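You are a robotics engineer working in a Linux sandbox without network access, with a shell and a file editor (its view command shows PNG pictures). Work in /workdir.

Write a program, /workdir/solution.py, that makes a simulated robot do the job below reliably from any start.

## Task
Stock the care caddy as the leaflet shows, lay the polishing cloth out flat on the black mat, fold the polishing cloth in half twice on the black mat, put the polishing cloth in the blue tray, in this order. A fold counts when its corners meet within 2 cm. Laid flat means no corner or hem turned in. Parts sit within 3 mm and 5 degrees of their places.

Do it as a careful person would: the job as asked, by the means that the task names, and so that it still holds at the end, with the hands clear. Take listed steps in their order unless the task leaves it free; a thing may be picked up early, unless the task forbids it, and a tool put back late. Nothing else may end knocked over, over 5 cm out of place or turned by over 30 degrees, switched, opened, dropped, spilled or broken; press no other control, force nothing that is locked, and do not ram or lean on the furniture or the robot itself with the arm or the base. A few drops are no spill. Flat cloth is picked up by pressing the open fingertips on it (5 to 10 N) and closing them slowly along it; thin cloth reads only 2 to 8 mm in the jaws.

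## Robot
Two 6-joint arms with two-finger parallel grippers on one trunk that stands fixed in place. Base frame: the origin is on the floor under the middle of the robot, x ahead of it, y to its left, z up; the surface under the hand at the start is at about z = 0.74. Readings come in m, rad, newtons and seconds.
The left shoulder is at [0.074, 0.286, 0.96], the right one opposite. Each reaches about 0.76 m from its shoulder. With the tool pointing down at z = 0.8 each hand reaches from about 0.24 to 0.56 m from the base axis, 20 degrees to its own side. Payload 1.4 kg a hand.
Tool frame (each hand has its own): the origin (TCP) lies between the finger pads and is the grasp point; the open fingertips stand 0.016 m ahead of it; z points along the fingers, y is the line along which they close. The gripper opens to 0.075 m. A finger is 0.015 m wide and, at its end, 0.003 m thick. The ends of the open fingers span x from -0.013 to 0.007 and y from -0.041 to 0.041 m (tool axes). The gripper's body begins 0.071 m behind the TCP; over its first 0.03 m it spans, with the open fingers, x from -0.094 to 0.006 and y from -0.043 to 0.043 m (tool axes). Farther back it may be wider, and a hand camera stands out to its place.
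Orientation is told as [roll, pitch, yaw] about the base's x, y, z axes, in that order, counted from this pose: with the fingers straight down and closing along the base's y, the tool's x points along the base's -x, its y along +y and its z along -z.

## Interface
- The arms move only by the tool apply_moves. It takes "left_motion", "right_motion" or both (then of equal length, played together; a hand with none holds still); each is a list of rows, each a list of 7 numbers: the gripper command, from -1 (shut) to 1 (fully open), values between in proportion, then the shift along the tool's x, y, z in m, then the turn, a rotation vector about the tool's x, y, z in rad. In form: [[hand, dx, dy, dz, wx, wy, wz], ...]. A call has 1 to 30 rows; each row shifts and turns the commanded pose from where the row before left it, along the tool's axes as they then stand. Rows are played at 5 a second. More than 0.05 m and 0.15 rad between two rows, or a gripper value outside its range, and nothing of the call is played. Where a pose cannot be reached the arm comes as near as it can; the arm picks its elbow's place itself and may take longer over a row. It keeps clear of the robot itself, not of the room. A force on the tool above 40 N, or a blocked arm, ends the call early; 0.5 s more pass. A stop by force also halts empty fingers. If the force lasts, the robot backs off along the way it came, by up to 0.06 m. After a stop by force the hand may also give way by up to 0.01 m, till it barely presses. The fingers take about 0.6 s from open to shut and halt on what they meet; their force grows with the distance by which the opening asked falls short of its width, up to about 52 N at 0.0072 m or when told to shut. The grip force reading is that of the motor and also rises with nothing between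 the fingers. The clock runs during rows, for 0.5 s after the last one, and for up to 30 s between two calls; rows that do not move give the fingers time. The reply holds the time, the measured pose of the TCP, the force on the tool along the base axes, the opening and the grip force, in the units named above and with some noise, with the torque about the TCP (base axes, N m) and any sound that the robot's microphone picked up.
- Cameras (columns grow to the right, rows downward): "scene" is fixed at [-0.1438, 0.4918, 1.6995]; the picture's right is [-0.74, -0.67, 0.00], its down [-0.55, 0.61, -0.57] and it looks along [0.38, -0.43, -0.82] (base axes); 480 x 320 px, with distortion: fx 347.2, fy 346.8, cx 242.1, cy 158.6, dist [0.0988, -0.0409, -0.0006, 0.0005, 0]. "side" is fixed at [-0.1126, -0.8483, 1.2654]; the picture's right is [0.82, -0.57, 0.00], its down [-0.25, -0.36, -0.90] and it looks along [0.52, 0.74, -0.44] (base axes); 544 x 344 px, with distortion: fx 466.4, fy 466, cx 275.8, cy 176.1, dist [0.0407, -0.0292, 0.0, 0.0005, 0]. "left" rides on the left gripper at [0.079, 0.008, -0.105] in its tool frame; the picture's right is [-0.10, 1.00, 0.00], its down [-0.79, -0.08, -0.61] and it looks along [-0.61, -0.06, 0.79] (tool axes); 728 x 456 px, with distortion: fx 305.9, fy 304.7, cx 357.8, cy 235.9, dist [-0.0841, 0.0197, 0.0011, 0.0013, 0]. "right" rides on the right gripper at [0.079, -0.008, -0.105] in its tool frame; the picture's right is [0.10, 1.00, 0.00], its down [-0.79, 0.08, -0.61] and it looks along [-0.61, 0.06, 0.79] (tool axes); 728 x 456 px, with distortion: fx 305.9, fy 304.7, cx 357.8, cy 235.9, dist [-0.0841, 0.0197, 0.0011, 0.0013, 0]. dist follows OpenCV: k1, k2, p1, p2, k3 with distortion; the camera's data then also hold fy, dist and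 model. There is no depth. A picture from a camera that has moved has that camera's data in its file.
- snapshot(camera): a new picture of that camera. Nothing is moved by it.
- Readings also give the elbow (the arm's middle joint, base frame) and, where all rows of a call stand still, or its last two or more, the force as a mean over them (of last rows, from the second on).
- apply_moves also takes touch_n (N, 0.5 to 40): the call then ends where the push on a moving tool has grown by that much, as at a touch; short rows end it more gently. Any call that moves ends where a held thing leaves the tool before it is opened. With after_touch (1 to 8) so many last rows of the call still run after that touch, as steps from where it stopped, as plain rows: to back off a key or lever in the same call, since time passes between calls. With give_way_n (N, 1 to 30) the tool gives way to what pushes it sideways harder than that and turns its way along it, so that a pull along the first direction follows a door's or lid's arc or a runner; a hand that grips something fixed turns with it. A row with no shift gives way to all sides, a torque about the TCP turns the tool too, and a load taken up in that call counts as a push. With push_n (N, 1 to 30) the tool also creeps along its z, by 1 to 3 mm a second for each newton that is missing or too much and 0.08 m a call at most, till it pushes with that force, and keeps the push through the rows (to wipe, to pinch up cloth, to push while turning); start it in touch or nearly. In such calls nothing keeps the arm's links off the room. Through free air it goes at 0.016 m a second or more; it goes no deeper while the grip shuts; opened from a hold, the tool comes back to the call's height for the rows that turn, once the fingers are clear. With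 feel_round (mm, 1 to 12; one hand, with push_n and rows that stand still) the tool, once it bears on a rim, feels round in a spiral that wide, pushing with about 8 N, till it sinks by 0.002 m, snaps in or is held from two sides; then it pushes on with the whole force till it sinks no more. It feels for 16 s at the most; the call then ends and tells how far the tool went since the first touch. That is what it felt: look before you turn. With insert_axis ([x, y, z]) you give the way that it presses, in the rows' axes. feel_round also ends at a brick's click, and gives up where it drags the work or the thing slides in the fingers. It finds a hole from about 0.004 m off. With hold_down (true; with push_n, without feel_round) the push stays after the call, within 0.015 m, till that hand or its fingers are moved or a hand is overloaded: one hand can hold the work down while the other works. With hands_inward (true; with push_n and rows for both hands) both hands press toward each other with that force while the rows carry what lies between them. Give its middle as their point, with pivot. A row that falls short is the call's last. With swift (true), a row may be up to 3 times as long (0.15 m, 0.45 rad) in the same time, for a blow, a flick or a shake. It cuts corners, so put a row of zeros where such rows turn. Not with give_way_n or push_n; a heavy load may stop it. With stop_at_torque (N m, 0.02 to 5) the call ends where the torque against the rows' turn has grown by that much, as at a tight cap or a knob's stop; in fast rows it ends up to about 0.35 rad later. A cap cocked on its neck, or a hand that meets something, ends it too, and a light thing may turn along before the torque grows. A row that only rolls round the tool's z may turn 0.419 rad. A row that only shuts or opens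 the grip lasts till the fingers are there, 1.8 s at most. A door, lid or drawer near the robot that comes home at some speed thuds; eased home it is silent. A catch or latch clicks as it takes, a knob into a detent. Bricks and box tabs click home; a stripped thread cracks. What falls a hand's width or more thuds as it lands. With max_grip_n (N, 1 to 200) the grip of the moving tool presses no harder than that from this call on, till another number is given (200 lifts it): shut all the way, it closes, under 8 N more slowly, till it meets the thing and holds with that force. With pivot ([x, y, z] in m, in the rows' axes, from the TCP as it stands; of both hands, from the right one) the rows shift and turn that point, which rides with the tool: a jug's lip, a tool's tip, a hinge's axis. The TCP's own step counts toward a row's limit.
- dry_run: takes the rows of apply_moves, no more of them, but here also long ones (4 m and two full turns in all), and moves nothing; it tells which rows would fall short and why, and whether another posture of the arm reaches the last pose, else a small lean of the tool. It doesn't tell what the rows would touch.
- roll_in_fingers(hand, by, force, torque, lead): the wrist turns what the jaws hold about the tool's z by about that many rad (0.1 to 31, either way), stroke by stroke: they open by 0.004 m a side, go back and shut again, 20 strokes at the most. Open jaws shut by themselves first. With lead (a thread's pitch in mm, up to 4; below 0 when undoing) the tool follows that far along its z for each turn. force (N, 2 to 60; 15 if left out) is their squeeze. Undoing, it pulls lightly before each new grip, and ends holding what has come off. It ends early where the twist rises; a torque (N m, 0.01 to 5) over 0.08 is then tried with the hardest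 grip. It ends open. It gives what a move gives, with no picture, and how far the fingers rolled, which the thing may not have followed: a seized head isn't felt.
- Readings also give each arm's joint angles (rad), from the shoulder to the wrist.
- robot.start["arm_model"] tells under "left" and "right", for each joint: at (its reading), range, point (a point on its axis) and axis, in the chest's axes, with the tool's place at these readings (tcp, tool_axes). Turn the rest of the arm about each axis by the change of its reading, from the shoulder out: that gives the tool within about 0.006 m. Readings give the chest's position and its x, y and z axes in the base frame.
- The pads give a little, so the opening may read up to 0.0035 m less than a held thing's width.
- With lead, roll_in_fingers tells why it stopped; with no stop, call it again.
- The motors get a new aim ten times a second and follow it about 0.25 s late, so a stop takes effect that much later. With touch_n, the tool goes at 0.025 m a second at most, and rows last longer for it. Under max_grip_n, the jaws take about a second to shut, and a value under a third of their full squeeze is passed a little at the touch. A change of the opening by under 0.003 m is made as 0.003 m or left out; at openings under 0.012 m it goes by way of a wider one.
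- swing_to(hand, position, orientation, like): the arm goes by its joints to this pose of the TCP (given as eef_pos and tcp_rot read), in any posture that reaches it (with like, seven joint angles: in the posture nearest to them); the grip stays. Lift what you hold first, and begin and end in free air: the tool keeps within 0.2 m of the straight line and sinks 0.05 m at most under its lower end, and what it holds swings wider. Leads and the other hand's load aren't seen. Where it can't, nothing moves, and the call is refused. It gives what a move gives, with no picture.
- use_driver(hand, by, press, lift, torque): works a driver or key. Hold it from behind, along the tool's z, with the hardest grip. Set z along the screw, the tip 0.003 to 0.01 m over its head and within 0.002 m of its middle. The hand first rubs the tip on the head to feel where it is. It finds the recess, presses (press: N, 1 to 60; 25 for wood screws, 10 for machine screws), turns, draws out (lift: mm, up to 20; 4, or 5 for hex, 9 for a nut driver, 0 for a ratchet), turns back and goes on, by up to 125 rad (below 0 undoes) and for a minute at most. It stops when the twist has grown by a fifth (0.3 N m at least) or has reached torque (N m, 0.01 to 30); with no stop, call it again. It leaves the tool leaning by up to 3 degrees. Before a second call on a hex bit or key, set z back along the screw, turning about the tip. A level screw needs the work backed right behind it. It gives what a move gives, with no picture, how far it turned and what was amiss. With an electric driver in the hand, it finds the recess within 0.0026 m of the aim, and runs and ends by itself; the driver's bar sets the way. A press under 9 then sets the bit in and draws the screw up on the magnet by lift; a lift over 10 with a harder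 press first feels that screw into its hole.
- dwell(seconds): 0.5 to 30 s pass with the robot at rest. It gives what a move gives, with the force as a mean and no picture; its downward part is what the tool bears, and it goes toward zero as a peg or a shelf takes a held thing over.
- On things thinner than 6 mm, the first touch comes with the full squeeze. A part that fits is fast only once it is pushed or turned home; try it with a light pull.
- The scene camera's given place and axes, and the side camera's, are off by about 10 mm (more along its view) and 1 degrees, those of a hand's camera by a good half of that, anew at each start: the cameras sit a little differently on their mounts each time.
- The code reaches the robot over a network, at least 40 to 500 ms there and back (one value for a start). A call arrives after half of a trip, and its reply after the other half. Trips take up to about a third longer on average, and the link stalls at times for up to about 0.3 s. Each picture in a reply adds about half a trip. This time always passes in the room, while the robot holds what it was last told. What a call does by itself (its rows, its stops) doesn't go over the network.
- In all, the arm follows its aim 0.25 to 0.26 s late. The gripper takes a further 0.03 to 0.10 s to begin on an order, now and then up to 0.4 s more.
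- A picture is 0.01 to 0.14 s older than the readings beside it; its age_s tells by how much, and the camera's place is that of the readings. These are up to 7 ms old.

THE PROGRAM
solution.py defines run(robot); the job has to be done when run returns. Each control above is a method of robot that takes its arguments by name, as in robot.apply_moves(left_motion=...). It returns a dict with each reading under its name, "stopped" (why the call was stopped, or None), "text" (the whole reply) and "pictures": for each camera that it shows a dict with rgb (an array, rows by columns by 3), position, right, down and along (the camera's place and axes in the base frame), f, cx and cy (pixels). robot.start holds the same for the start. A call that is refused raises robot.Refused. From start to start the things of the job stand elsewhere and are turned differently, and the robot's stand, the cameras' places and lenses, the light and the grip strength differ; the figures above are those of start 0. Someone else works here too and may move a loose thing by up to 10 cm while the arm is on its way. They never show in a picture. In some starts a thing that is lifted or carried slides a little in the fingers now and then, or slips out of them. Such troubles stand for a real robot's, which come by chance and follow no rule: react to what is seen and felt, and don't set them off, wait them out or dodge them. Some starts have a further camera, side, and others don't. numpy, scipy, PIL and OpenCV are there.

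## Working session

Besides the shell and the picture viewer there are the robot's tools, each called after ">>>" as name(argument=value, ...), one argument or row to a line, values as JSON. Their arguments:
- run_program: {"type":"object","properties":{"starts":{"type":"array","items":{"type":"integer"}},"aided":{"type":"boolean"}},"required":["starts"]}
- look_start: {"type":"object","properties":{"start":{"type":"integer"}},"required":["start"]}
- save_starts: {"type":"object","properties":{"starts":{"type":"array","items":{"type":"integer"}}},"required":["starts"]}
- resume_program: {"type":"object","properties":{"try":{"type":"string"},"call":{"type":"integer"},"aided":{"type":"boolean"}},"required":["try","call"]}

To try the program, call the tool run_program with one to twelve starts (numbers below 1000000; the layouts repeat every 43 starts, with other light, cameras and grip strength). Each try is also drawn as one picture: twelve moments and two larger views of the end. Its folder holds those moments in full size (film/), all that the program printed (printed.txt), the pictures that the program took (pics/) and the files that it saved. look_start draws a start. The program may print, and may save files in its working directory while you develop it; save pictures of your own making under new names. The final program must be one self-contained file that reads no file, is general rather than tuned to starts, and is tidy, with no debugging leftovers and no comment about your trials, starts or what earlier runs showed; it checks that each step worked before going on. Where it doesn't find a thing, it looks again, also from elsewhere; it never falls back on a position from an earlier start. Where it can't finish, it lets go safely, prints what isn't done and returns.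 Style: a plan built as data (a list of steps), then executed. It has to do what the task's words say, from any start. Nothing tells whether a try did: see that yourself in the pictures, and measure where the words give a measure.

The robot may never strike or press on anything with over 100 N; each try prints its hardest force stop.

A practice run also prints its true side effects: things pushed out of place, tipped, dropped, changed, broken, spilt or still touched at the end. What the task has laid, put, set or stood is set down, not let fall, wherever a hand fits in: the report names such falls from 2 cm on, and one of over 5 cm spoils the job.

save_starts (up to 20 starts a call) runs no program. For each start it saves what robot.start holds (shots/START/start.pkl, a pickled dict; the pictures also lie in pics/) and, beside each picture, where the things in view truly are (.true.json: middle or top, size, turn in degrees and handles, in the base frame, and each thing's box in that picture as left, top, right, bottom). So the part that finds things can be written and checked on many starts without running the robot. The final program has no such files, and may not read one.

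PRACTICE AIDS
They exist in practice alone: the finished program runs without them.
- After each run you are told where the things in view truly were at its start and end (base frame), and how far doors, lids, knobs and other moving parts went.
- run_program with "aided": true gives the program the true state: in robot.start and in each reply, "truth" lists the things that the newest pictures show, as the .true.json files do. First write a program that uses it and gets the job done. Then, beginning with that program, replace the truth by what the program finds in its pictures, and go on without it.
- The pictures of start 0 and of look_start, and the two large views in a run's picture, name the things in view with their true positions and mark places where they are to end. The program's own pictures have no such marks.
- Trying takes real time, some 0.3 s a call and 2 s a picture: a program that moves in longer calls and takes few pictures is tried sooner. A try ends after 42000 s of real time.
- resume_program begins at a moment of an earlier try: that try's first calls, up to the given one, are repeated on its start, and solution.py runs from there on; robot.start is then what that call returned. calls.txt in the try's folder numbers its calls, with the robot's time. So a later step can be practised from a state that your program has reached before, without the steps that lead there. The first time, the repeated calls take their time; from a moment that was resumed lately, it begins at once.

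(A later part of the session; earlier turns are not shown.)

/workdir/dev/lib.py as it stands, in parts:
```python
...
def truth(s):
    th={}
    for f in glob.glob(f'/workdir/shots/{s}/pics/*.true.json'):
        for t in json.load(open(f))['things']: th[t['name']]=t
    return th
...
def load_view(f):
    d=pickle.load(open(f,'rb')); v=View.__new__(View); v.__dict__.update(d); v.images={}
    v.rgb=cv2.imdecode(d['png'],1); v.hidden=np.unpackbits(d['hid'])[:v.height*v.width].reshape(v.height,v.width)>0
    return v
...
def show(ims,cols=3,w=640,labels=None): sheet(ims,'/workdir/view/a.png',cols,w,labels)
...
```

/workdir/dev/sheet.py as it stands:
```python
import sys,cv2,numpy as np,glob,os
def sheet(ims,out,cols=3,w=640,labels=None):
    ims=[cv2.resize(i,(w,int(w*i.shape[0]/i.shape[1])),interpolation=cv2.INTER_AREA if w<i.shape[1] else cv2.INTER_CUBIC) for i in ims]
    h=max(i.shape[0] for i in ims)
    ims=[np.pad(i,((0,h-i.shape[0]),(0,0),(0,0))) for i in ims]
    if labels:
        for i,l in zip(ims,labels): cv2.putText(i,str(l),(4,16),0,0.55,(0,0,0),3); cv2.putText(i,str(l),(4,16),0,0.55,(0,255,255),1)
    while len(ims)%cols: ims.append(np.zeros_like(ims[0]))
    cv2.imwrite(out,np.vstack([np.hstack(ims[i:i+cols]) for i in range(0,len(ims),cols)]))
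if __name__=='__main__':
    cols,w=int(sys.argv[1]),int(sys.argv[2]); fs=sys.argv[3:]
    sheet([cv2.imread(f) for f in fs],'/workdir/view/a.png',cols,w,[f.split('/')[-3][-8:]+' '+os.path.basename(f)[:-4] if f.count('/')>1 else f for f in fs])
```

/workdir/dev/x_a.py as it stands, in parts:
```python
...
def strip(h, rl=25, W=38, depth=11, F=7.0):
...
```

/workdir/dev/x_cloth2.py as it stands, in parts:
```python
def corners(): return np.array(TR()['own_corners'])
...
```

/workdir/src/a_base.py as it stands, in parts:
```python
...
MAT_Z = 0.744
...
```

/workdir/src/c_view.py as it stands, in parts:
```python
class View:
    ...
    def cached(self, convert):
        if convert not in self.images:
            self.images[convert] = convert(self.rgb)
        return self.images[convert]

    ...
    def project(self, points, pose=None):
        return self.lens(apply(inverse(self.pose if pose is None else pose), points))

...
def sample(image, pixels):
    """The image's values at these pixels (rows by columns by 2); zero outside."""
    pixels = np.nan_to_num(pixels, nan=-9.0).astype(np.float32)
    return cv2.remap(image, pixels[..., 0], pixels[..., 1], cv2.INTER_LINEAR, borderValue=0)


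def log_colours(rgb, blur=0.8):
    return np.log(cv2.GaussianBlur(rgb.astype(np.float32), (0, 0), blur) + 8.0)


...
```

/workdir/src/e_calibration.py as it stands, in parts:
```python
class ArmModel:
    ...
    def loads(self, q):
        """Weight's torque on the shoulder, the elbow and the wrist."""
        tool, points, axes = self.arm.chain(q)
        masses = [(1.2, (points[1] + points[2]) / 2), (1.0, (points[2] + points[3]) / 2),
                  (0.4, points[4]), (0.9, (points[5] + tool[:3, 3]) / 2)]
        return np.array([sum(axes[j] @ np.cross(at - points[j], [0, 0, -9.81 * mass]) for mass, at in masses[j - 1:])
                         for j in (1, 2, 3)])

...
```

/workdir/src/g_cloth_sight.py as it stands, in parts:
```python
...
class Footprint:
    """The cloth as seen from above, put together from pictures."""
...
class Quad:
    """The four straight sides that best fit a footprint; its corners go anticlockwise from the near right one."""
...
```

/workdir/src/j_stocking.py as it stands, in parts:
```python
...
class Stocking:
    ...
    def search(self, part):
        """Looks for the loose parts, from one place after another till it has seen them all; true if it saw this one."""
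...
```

View /workdir/view/a.png

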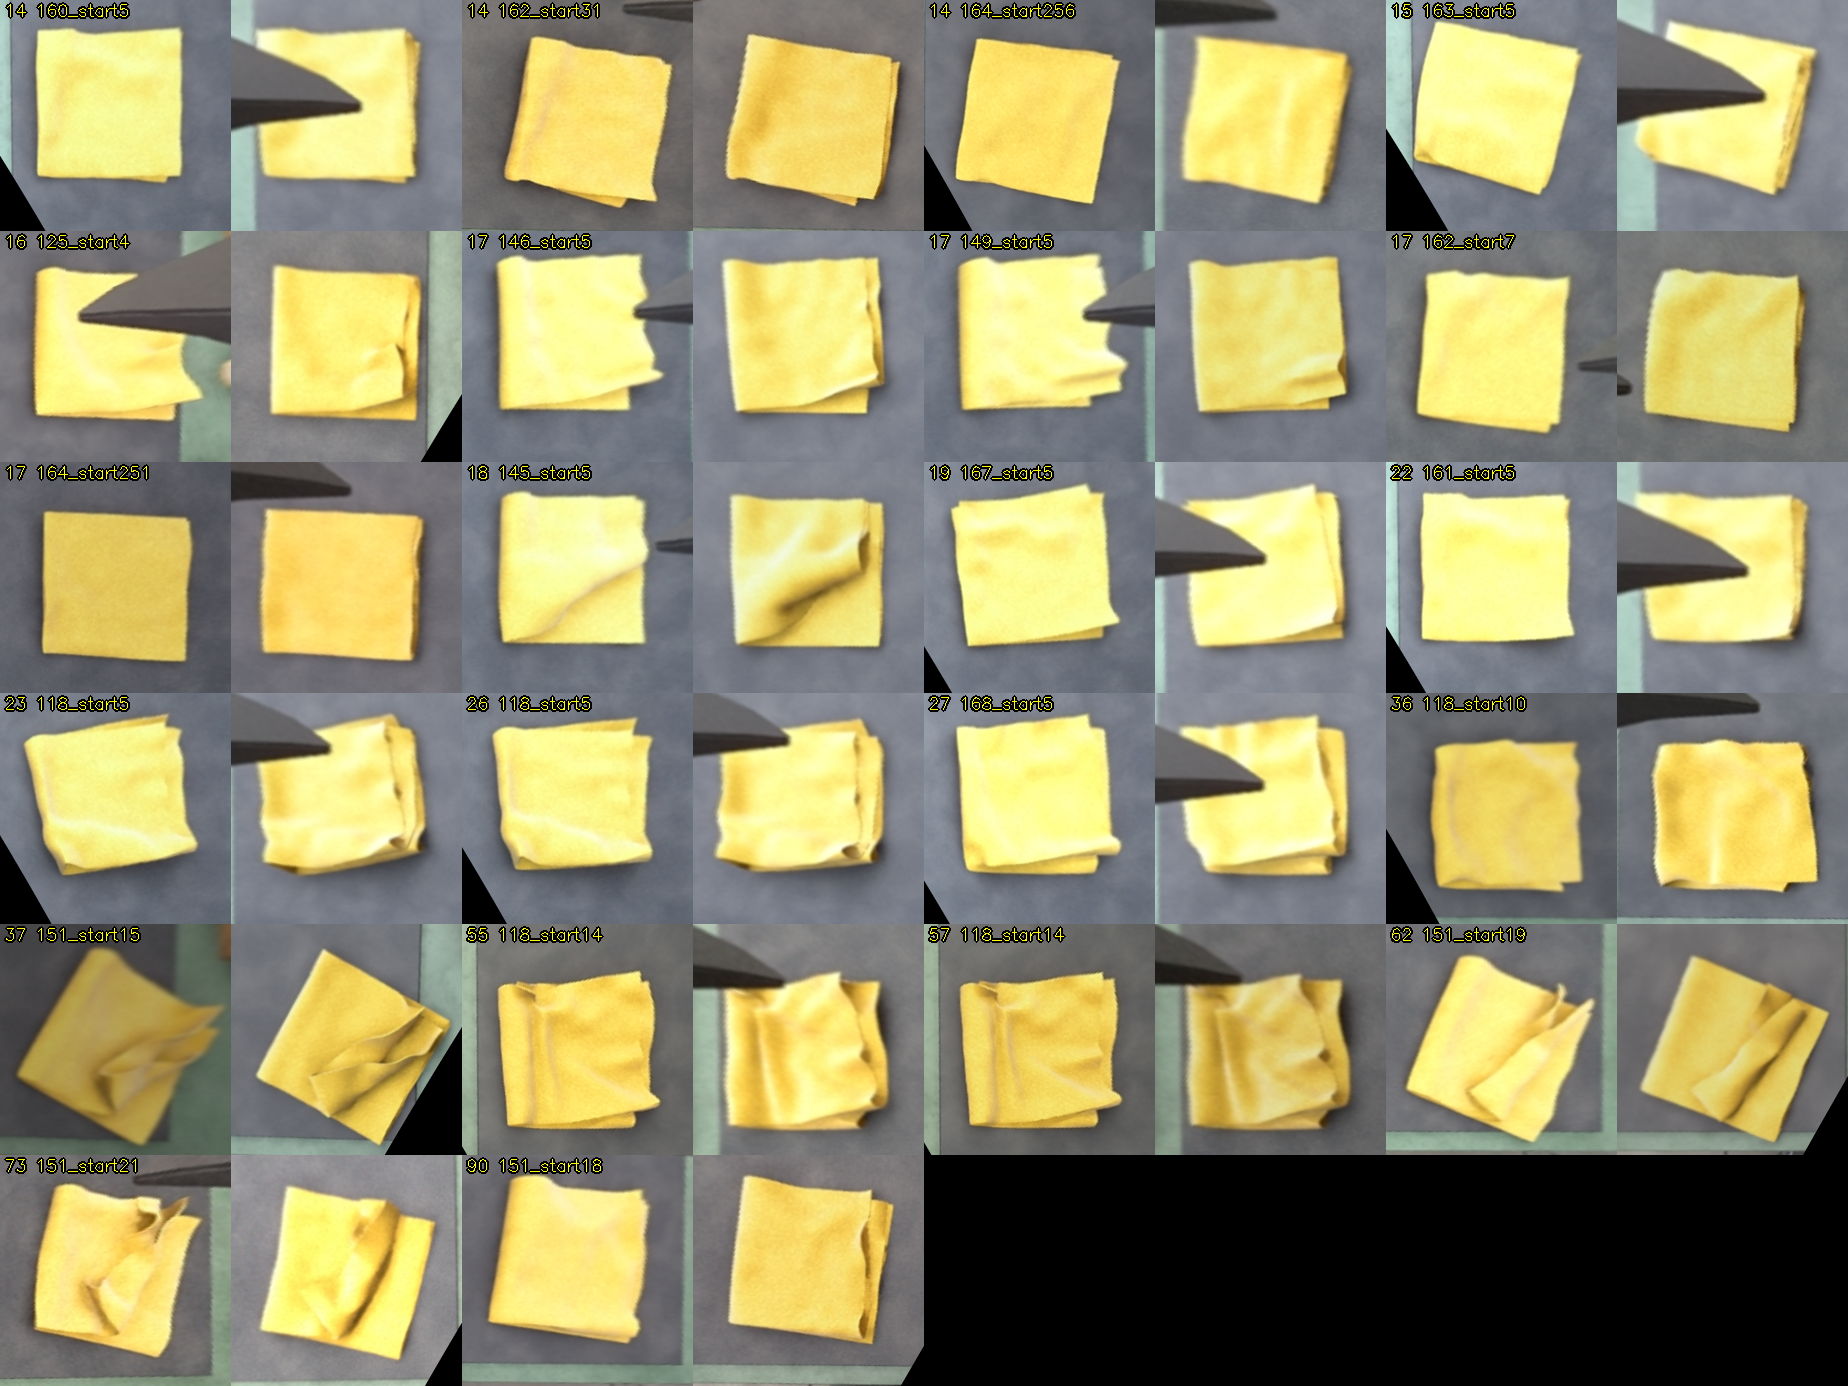

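```bash
cd /workdir; cat > dev/gw.py <<'E'
from lib import *
import re
rows=[]
for f in sorted(glob.glob('runs/*/log.txt')):
    for l in open(f):
        m=re.search(r'^\[(\d+).*STATE ([GT])\S* open (\S+) area (\S+) sides (\S+) fill (\S+) dent (\d+) yaw (\S+) box (\S+) mat \d at (\S+) MAX (\d+)',l)
        if m and m[2]==sys.argv[1] and float(m[4])>0.02 and float(m[6])>0.91 and max(json.loads(m[9]))<164: rows.append((int(m[11]),f[5:-8],int(m[1]),m[4],m[6],m[5]))
rows.sort(); ims=[];labs=[]
def shade(rgb): return log_colours(rgb,0.7)[...,:2].mean(axis=2)
for mx,r,n,a,fl,sd in rows:
    fs=[f for f in sorted(glob.glob(f'runs/{r}/views/*.pkl')) if int(os.path.basename(f).split('_')[0])<=n][-2:]
    vs=[load_view(f) for f in fs]
    c=np.array(vs[-1].truth['polishing cloth']['centre'])
    F=Footprint(vs,c,0.115,MAT_Z+0.003); q=Quad(F)
    depth=ndimage.distance_transform_edt(F.mask)*0.001
    far=np.linalg.norm((F.grid-q.corners[1])[...,:2],axis=2)<0.08
    out=[];row=[]
    for v in vs:
        px=v.project(F.grid); s=sample(v.cached(shade),px)
        ok=ndimage.binary_erosion((sample((~v.hidden).astype(np.float32),px)>0.99)&(sample(v.cached(clothiness),px)>0.7),iterations=6)
        g=ndimage.gaussian_gradient_magnitude(s,1.0)
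        base=np.median(g[ok&F.mask])
        e=(g>0.016)&ok&F.mask
        d=np.sort(depth[e&far])[::-1]; d2=np.sort(depth[e])[::-1]
        out.append((round(base,4),int(d[20]*1000) if len(d)>20 else 0,int(d2[40]*1000) if len(d2)>40 else 0))
        im=sample(v.rgb,px)[...,::-1].copy(); im[e]=(0,0,255); im[e&far]=(255,0,0); row.append(im[::-1,::-1])
    print(mx,r,a,fl,sd,out)
    ims.append(np.hstack(row)); labs.append(f'{mx} {r}')
show(ims,4,462,labs); print(len(ims))
E
./py dev/gw.py G
```

```text
14 160_start5 0.0216 0.948 [152,147,144,141] [(np.float32(0.0019), 0, 7), (np.float32(0.0015), 13, 12)]
14 162_start31 0.0212 0.937 [155,142,140,147] [(np.float32(0.0025), 1, 8), (np.float32(0.0028), 11, 11)]
14 164_start256 0.0215 0.956 [155,147,142,141] [(np.float32(0.0022), 6, 6), (np.float32(0.002), 11, 12)]
15 163_start5 0.0215 0.937 [152,153,138,144] [(np.float32(0.0009), 5, 9), (np.float32(0.0012), 17, 17)]
16 125_start4 0.0218 0.978 [147,148,147,145] [(np.float32(0.0016), 0, 15), (np.float32(0.0024), 23, 22)]
17 146_start5 0.0221 0.953 [158,146,148,143] [(np.float32(0.0008), 5, 18), (np.float32(0.0024), 16, 20)]
17 149_start5 0.0221 0.962 [153,143,147,152] [(np.float32(0.001), 2, 29), (np.float32(0.0024), 6, 30)]
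17 162_start7 0.0215 0.957 [155,141,145,143] [(np.float32(0.0017), 7, 6), (np.float32(0.0026), 9, 9)]
17 164_start251 0.0212 0.970 [148,147,143,142] [(np.float32(0.0028), 3, 3), (np.float32(0.0016), 12, 12)]
18 145_start5 0.0217 0.969 [147,146,149,146] [(np.float32(0.0017), 25, 52), (np.float32(0.0036), 33, 65)]
19 167_start5 0.0220 0.948 [155,150,143,144] [(np.float32(0.0015), 4, 11), (np.float32(0.0005), 7, 15)]
22 161_start5 0.0212 0.956 [142,151,147,141] [(np.float32(0.0006), 6, 0), (np.float32(0.0011), 15, 14)]
23 118_start5 0.0208 0.933 [144,154,143,139] [(np.float32(0.0024), 10, 11), (np.float32(0.0025), 28, 28)]
24 126_start4 0.0234 0.943 [148,160,154,155] [(np.float32(0.002), 0, 11), (np.float32(0.0026), 15, 19)]
24 159_start5 0.0217 0.914 [155,140,145,154] [(np.float32(0.0012), 57, 67), (np.float32(0.002), 31, 29)]
26 118_start5 0.0210 0.931 [146,155,142,140] [(np.float32(0.0023), 12, 12), (np.float32(0.0021), 28, 29)]
27 168_start5 0.0225 0.930 [160,152,145,148] [(np.float32(0.0008), 2, 21), (np.float32(0.0017), 26, 26)]
30 168_start248 0.0214 0.924 [160,151,142,136] [(np.float32(0.0031), 36, 44), (np.float32(0.0053), 16, 37)]
31 171_start248 0.0213 0.921 [154,155,142,134] [(np.float32(0.0022), 6, 7), (np.float32(0.0023), 14, 15)]
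32 143_start5 0.0234 0.918 [150,154,157,150] [(np.float32(0.0007), 3, 9), (np.float32(0.0021), 6, 9)]
35 118_start10 0.0210 0.917 [149,138,146,147] [(np.float32(0.0021), 4, 14), (np.float32(0.0031), 21, 20)]
36 118_start10 0.0213 0.928 [148,137,148,153] [(np.float32(0.0029), 6, 15), (np.float32(0.003), 8, 11)]
36 164_start235 0.0215 0.915 [155,150,139,147] [(np.float32(0.0037), 11, 14), (np.float32(0.0044), 34, 33)]
36 168_start248 0.0210 0.914 [141,160,145,135] [(np.float32(0.0033), 6, 8), (np.float32(0.003), 15, 14)]
37 151_start15 0.0213 0.978 [144,146,146,145] [(np.float32(0.005), 34, 67), (np.float32(0.0067), 51, 60)]
39 164_start227 0.0201 0.945 [147,143,137,136] [(np.float32(0.0017), 4, 7), (np.float32(0.0031), 15, 14)]
40 168_start7 0.0219 0.912 [152,159,141,144] [(np.float32(0.0008), 6, 14), (np.float32(0.0028), 22, 24)]
48 158_start5 0.0230 0.923 [151,166,146,145] [(np.float32(0.0006), 4, 16), (np.float32(0.0017), 8, 7)]
55 118_start14 0.0217 0.935 [145,146,151,150] [(np.float32(0.0045), 10, 42), (np.float32(0.006), 27, 30)]
57 118_start14 0.0217 0.943 [146,147,149,148] [(np.float32(0.0051), 15, 46), (np.float32(0.0083), 30, 49)]
60 148_start5 0.0206 0.912 [153,141,150,131] [(np.float32(0.0012), 48, 57), (np.float32(0.0052), 46, 54)]
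62 151_start19 0.0213 0.977 [145,146,147,144] [(np.float32(0.0027), 51, 56), (np.float32(0.0042), 39, 62)]
73 151_start21 0.0213 0.929 [148,148,147,139] [(np.float32(0.0035), 36, 61), (np.float32(0.0024), 41, 48)]
90 151_start18 0.0217 0.960 [148,144,146,148] [(np.float32(0.0016), 6, 10), (np.float32(0.0034), 23, 22)]
34
```

View /workdir/view/a.png

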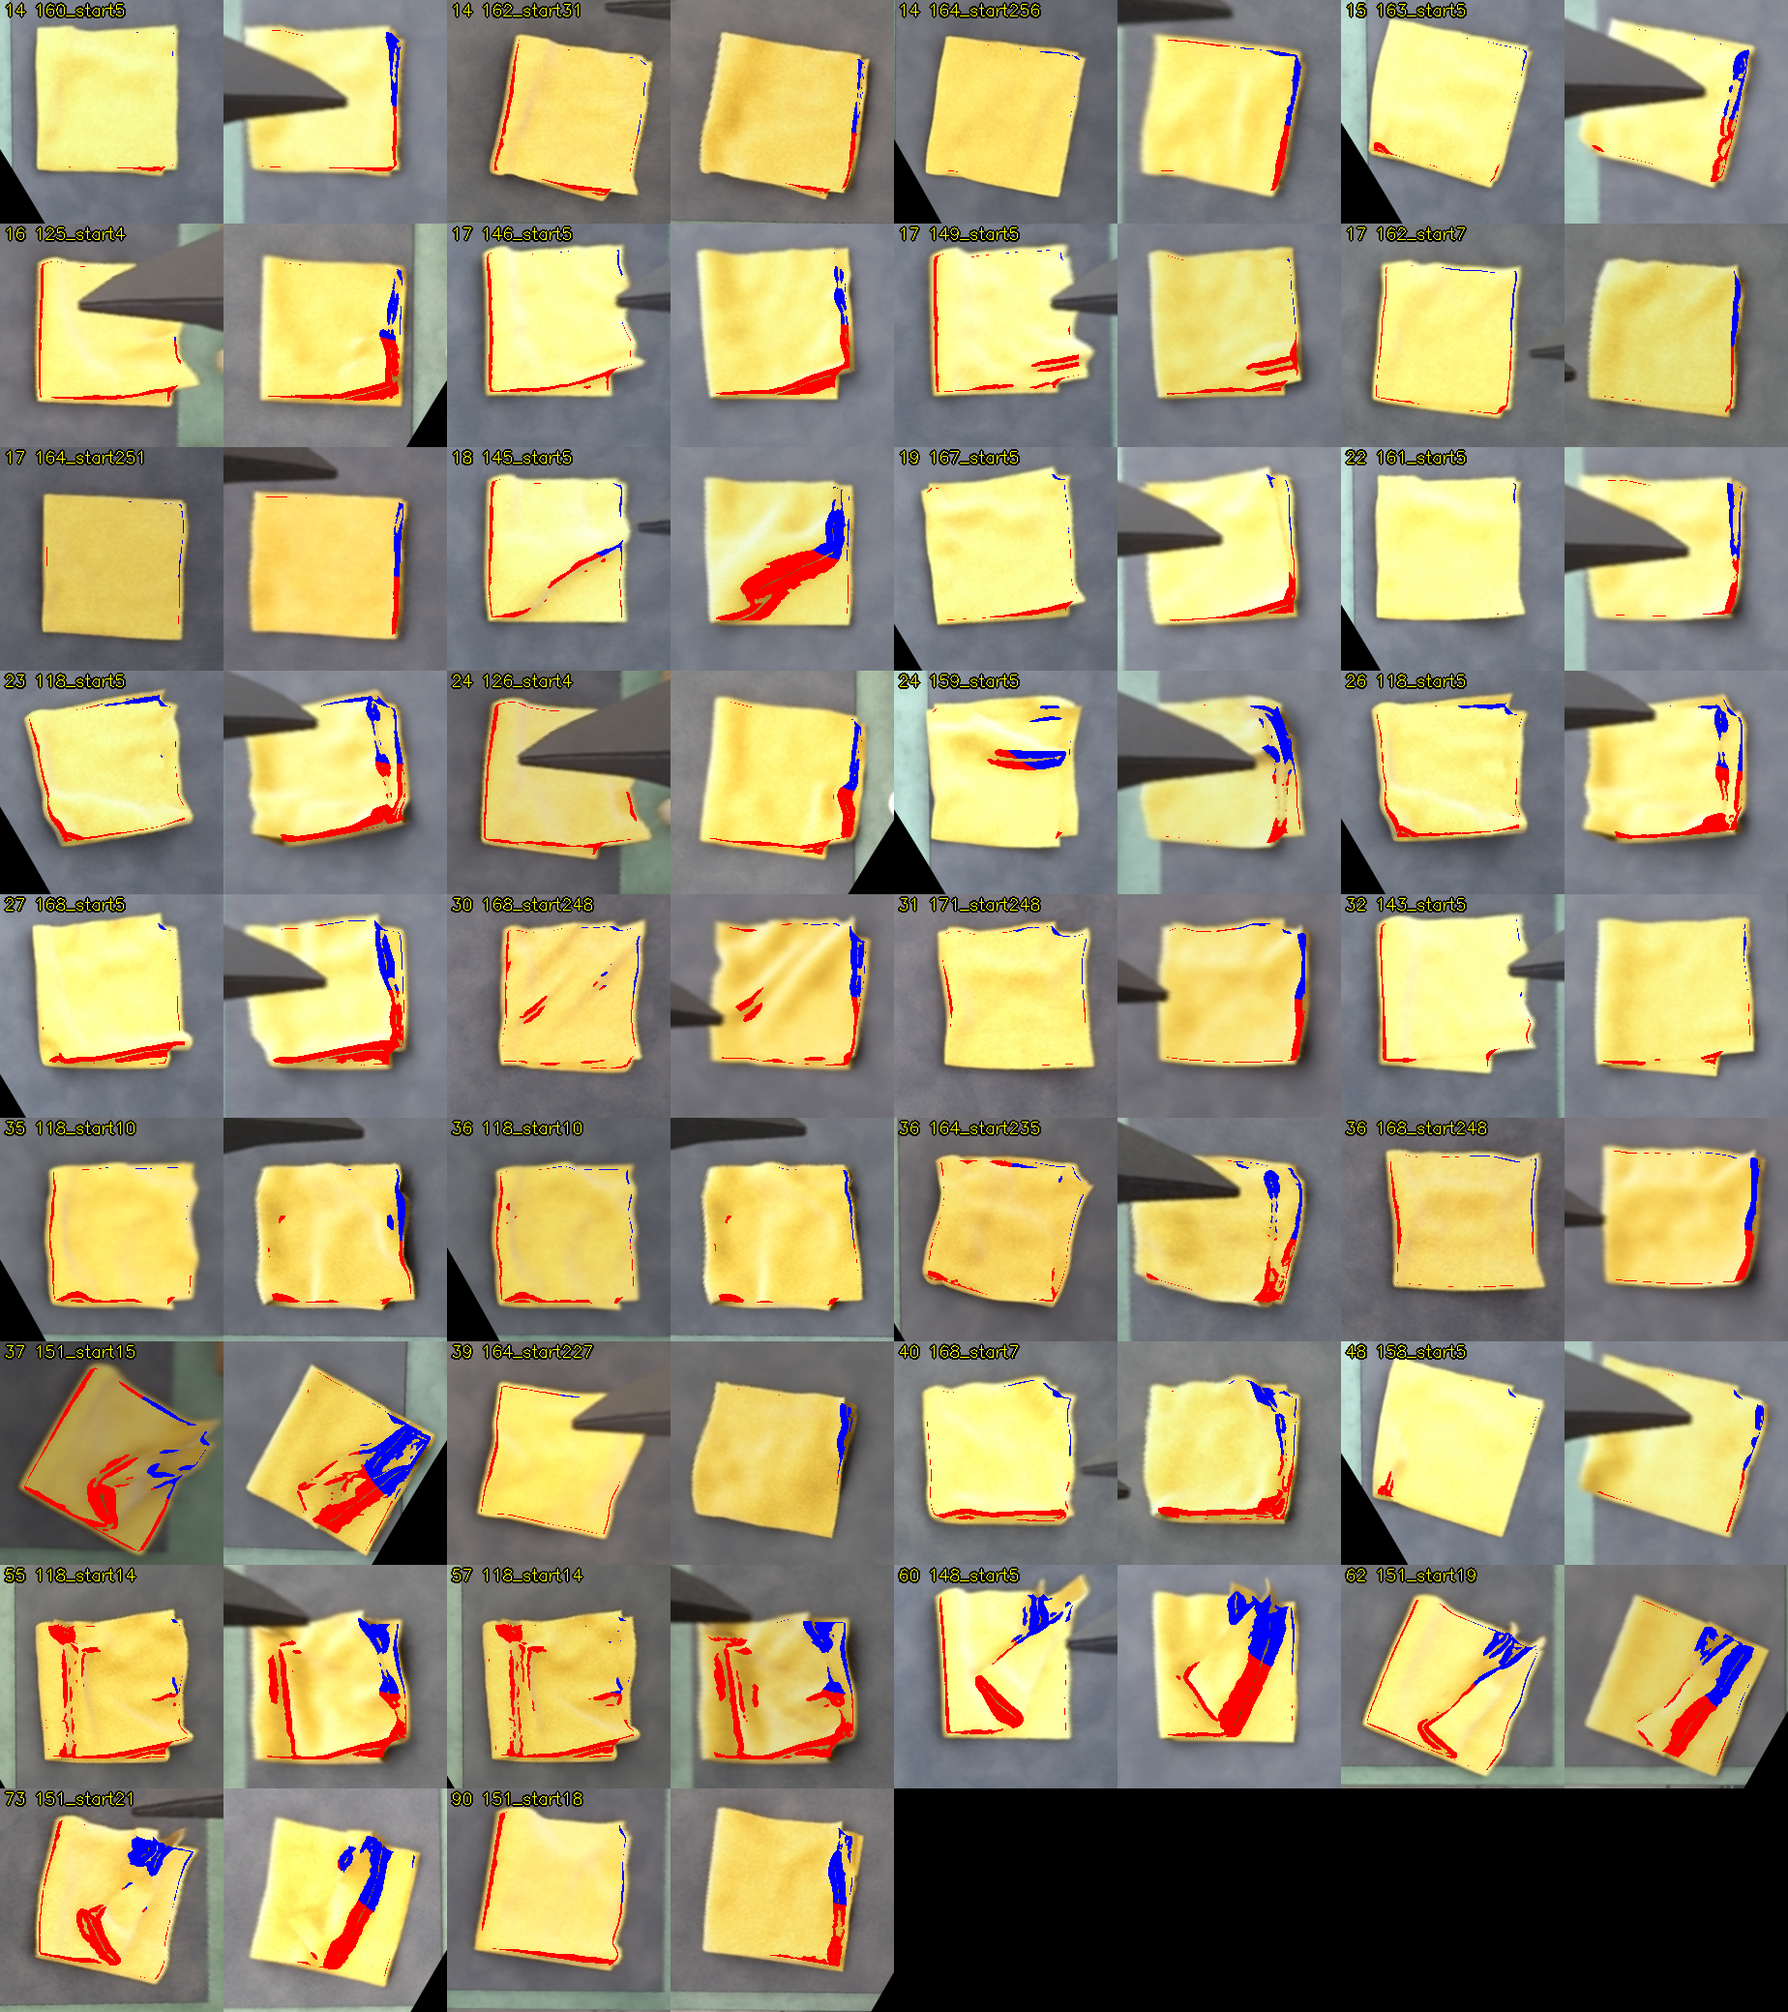

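```bash
cd /workdir; ./py dev/gw.py T | cut -c1-170 | sed 's/np.float32//g'; cat > dev/seq.py <<'E'
import glob,re,sys
for d in sorted(sum([glob.glob(f'runs/{r}_start*') for r in sys.argv[1:]],[])):
    out=[];act=''
    for l in open(d+'/log.txt'):
        r=int(re.search(r' r(\d+)\]',l)[1]) if re.search(r' r(\d+)\]',l) else 0
        m=re.search(r'  act (\w+)(.*)',l)
        if m: act=m[1][:2]+''.join(re.findall(r"'([0-3]\+?|-)'",m[2]))
        if 'MISHAP' in l: act+='!'
        m=re.search(r'STATE (\w)\S* open (\S+)',l)
        if m:
            if m[1]=='S': out.append(f"{act}:{float(m[2])*100:.0f}")
            else:
                x=re.search(r'MAX (\d+)',l); y=re.search(r'MEET (\S+)',l)
                out.append(f"\n    [{m[1]}{act} {x[1] if x else y[1]} @{r}]")
            act=''
        if 'FALL' in l: out.append('\n  <<')
        if 'LATE' in l or 'STOPPED' in l or 'CRASH' in l: out.append(l.strip()[:200])
    print(d[5:],' '.join(out))
E
python3 dev/seq.py 168 164
```

```text
13 164_start251 0.0211 0.926 [143,147,146,140] [((0.0029), 0, 0), ((0.0024), 0, 0)]
16 164_start256 0.0213 0.963 [152,144,140,146] [((0.0027), 0, 0), ((0.0019), 0, 7)]
17 151_start19 0.0213 0.945 [145,151,146,137] [((0.002), 0, 7), ((0.0016), 0, 9)]
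18 148_start5 0.0216 0.938 [157,148,145,138] [((0.0015), 0, 18), ((0.0025), 0, 17)]
19 161_start5 0.0215 0.967 [143,149,146,145] [((0.0007), 0, 0), ((0.0024), 0, 0)]
20 151_start20 0.0207 0.943 [139,141,149,146] [((0.0027), 18, 17), ((0.003), 17, 17)]
27 151_start15 0.0216 0.911 [155,154,142,136] [((0.0019), 15, 15), ((0.0016), 10, 20)]
28 164_start227 0.0214 0.980 [144,144,145,147] [((0.0013), 0, 0), ((0.0017), 0, 0)]
29 146_start5 0.0220 0.911 [165,146,142,141] [((0.0008), 0, 21), ((0.001), 0, 20)]
29 151_start21 0.0220 0.940 [156,146,146,143] [((0.0012), 0, 11), ((0.0019), 0, 14)]
38 118_start5 0.0209 0.913 [139,170,140,136] [((0.0022), 36, 67), ((0.0035), 33, 68)]
48 145_start5 0.0226 0.922 [143,163,149,143] [((0.0022), 42, 63), ((0.0009), 37, 60)]
64 151_start13 0.0204 0.919 [151,139,150,131] [((0.0005), 37, 42), ((0.0006), 0, 34)]
89 151_start18 0.0220 0.923 [151,145,155,140] [((0.0022), 25, 25), ((0.0024), 21, 19)]
14
164_start217 [496 t760.0 r1651] STOPPED a step could not be finished File "solution.py", line 2815, in run
164_start219 [267 t358.2 r797] STOPPED a step could not be finished File "solution.py", line 2815, in run
164_start227 :20 dr2:31 dr2:43 ha20:38 ha23:79 ha23:84 sc:86 sc:83 ha-3:80 ha-2:83 ha30!:80 ha30:86 sc:94 tu:95 tu:95 ta:97 tu:97 
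    [F {10:22,32:16} @3679] 
    [G 39 @4096] 
    [T 28 @4260]
164_start228 :23 dr1:33 ha-2:34 ha01:56 ha-1:58 ha30:85 ha-1:87 ha30:85 ha--:86 ha30:84 ha--:82 ha30:83 ha-1:85 ha30:84 ha--:84 ha30:84 ha10:85 sc:95 [687 t1134.4 r6134] LATE
164_start235 :20 dr2:31 ha--!:31 dr2:47 ha02:58 ha32:95 tu!:98 sc:97 
    [F {21:14,30:5} @2051] 
    [G 36 @2382] 
  << dr-:26 dr0:38 ha32:89 ta:95 tu:97 sc:95 ta:98 
    [F {21:19,30:38} @4007] 
  << ha--:49 ha32:62 ha-0:65 ha32:88 ta:96 tu!:98 sc:98 tu!:99 [915 t1179.7 r6029] LATE
164_start236 :22 dr2+:26 ha2-:62 ha03!:62 ha20:71 ha20:69 ha30:94 tu:98 tu:98 tu:98 sc:98 ta:98 tu!:98 sc:98 ta!:93 ha32!:91 ta:98 ta:96 ha10:95 tu:95 ta:98 tu:98 sc:100 
    [F {21:11,30:11} @3971] 
    [G 27 @4412] 
  << dr3+:24 dr3+:23 ha20+:46 ha--:51 ha23:91 tu:91 tu:91 [891 t1176.1 r6006] LATE
164_start240 :29 dr2:29 ha-2:25 ha--:25 ha--:35 ha02:42 ha20:41 ha20:35 ha-2:82 ha0-:93 tu:96 tu:96 tu:96 
    [F {21:34,30:28} @4073] 
    [G 56 @4428] 
  << ha0+-!:26 dr-:23 dr-:27 dr2:35 ha2-:42 [700 t1189.5 r6204] LATE
164_start241 :23 dr3:66 ha23:78 ha23:77 sc:83 ha1-:79 ha23:87 sc:98 tu:98 
    [F {21:19,30:9} @2046] 
    [G 70 @2405] 
  << dr-:28 dr-:35 ha0+-:37 ha-0+:39 ha0+-:68 ha30:92 ta:98 
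    [F {10:26,32:46} @4597] 
  << ha30+:50 ha-3:61 dr3:48 dr3:55 ha-3:68 ha10:92 [833 t1161.0 r6206] LATE
164_start248 :22 dr0+:28 ha31:41 ha32+:76 ha01:97 
    [F {21:4,30:9} @1666] 
    [G 57 @1953] 
  << dr-:23 dr-:19 dr-:20 dr-:19 dr-:35 ha-0:55 ha10:85 ha21:85 sc:85 sc:96 tu:96 ta:99 ta:99 
    [F {10:8,32:2} @4959] 
    [G {21:26,30:57} @5364] 
  << ha32:87 sc:97 ta:99 tu:99 
    [F {21:4,30:9} @6205] [824 t1165.0 r6205] LATE
164_start251 :20 dr-:31 ha31:39 ha30:69 ha01!:70 ha-3!:70 ha-0:60 ha30:78 sc:82 sc:80 ha01:95 tu:95 tu:95 ta:98 
    [F {21:3,30:3} @2822] 
    [G 17 @3362] 
    [T 13 @3512]
164_start254 :22 dr1:49 ha-1:48 ha-3:70 ha1-:75 ha03:73 ha12:91 tu:91 tu:91 tu:91 ta:99 
    [F {10:4,32:2} @2447] 
    [G 67 @2899] 
  << dr1+:41 ha31:51 ha30:95 tu:95 tu:95 ta:98 
    [F {10:12,32:30} @4293] 
    [G 112 @4695] 
  << dr0:51 ha32:83 ha21:85 ha30:92 [697 t1229.7 r6004] LATE
164_start256 :19 dr-:33 ha31:52 ha30:89 ta:98 
    [F {10:11,32:5} @2103] 
    [G 14 @2563] 
    [T 16 @2780]
168_start19 :19 dr-:35 ha--:65 ha30:97 
    [F {10:23,32:39} @1028] 
  << ha30+:53 ha--:49 dr3!:48 ha-3:48 dr2:56 ha02:58 ha21:93 ta:99 sc:99 
    [F {10:8,32:6} @3011] 
    [G! {10:38,32:5} @3571] 
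  << ha--:44 ha30:94 tu:94 ta:97 
    [F {10:9,32:8} @4418] 
    [G 67 @4763] 
  << [586 t848.2 r4775] LATE
168_start217 :20 dr-:36 ha--:62 ha-2:93 ta:94 tu:95 tu:95 sc:95 sc:96 sc:97 tu!:97 sc:96 ta!:96 ha03:93 ta:93 tu:95 tu:95 sc:97 sc:97 sc:96 tu!:96 sc:96 ta!:96 ha-2:85 ha03:89 ta:92 tu:96 sc:97 [797 t1019.9 r4392] LATE
168_start219 :24 dr-:32 ha-3:83 sc:86 sc:86 ha-3!:83 sc:87 sc:85 ha-3:83 sc:84 sc:83 ha12:76 sc:78 sc:80 ha--:86 ta:84 ha23!:77 ha2-:80 [746 t1067.9 r4342] LATE
168_start235 :20 dr2:35 ha-3:34 ha03:74 ha3-:54 ha0-:83 sc:95 tu:96 ta!:94 ta:100 
    [F {10:7,32:11} @2129] 
    [G 74 @2881] 
  << dr-:26 dr-:26 dr-:33 ha--:34 ha-3:63 ha23:94 ta:98 [497 t761.5 r4330] LATE
168_start241 :23 dr3:52 ha-3:78 ha10:94 ta:100 
    [F {21:32,30:31} @1839] 
  << ha2+3+:96 
    [F {21:89,30:23} @2282] 
  << ha--:50 ha23:62 ha-0:73 ha23:92 tu:93 ta:98 
    [F {21:22,30:24} @3785] 
  << dr-:34 ha02:42 [632 t830.3 r4316] LATE
168_start248 :22 dr0+:43 ha2-:66 ha23:87 ta:99 
    [F {21:9,30:12} @1239] 
    [G! {21:7,30:11} @1399] 
    [G 36 @2181] 
  << dr-:42 ha-2+:38 ha23:87 ta:97 
    [F {21:19,30:6} @3321] 
    [G 30 @4126] 
  << dr-:27 [485 t707.5 r4369] LATE
168_start254 :22 dr1:46 ha1-:69 dr0:49 ha20:58 ha01:94 
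    [F {21:29,30:26} @1785] 
  << ha--:36 ha0-:42 dr2:34 ha-0:45 ha0-:83 ha21:88 sc:94 tu!:96 tu!:97 [435 t785.1 r4482] LATE
168_start256 :19 dr-:34 ha31:45 ha2+1:95 ta:99 
    [F {21:14,30:7} @1436] 
    [G! {21:27,30:16} @2308] 
  << ha--:50 ha32+:56 ha-3:52 dr0:41 ha20:38 ha21:79 ha30!:76 ha30:92 [413 t695.8 r4439] LATE
168_start3 :21 dr-:42 ha-3:59 ha03:94 ta:99 
    [F {10:9,32:15} @1518] 
    [G 39 @2448] 
  << dr-:26 dr-:22 dr-:24 dr-:24 dr-:25 dr-:24 dr-:23 [331 t687.4 r4658] LATE
168_start4 :24 dr1:33 ha1-:34 ha13:50 ha21:46 ha10:48 ha30:47 dr1:38 ha-1:73 ha10:93 ta:98 
    [F {21:9,30:10} @2767] 
    [G 64 @3577] 
  << dr-:28 dr-:27 dr-:24 dr-:36 ha-2:32 [464 t749.4 r4520] LATE
168_start5 :22 dr-:33 ha31:39 ha13:51 ha30:91 ta:98 
    [F {10:6,32:9} @1988] 
    [G 27 @2955] 
  << dr-:36 ha1-:49 ha2-:38 ha21:68 ha01:77 [362 t709.0 r4499] LATE
168_start7 :21 dr1:41 ha23:91 tu:93 sc:95 tu:95 ta:99 
    [F {21:2,30:7} @1266] 
    [G! {21:4,30:6} @2347] 
  << ha--:50 ha1+0+:46 ha-2:52 ha1+0!:49 ha1-:35 ha10:85 sc:93 ta:97 
    [F {21:27,30:5} @4316] 
    [G 40 @4851] 
  << [580 t892.6 r4862] LATE
```

```bash
cd /workdir; for s in 4 5; do grep -n -B3 -A3 -i "force" runs/168_start$s/log.txt | cut -c1-330; done; grep -l -i "force on" runs/16[04]_*/log.txt
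```

```text
48-[400 t643.8 r4030]   act drape 0.04 ['-']
49-[418 t677.5 r4162] STATE S15 open 0.24 area 0.0179 
50-[419 t677.5 r4169]   act drape 0.05 ['-']
51:[430 t703.3 r4265]    note apply_moves {} {'stopped': 'stopped in row 11 (left hand): the force on the tool passed its limit at 40 N (the readings are from after the stop); the commanded pose is now the measured one', 'stopped in row 11 (left hand)': 'the force on the tool passed its limit at 40 N (the readings are from after
52-[435 t710.0 r4290] STATE S16 open 0.36 area 0.0286 
53-[439 t710.0 r4298]   no plan hang 0.33
54-[440 t710.0 r4301]   act hang 0.2 ['-', '2', 0.3]
6-[68 t127.4 r886]   act hang 0.34 ['1', '3', 0.3]
7-[90 t172.0 r1260] STATE S3 open 0.51 area 0.0412 
8-[91 t172.0 r1265]   act hang 0.64 ['3', '0', 0.24]
9:[99 t188.3 r1316]    note apply_moves {} {'stopped': 'stopped in row 3 (right hand): the force on the tool passed its limit at 40 N (the readings are from after the stop); the commanded pose is now the measured one', 'stopped in row 3 (right hand)': 'the force on the tool passed its limit at 40 N (the readings are from after t
10-[102 t194.5 r1361]    note apply_moves {} {'stopped': 'stopped in row 5 (right hand): the held thing left the tool; the commanded pose is now the measured one', 'stopped in row 5 (right hand)': 'the held thing left the tool; the commanded pose is now the measured one'}
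11-[116 t224.8 r1567] STATE S4 open 0.91 area 0.0750 sides [263,268,273,292] fill 0.938 dent 9 yaw 3 off [3,-8] miss [7,4,-2,4] blunt [4,2,0,2] true [-5,9,6,-4] z [5,17,1,2]
12-[116 t224.8 r1567]   act tauten ()
```

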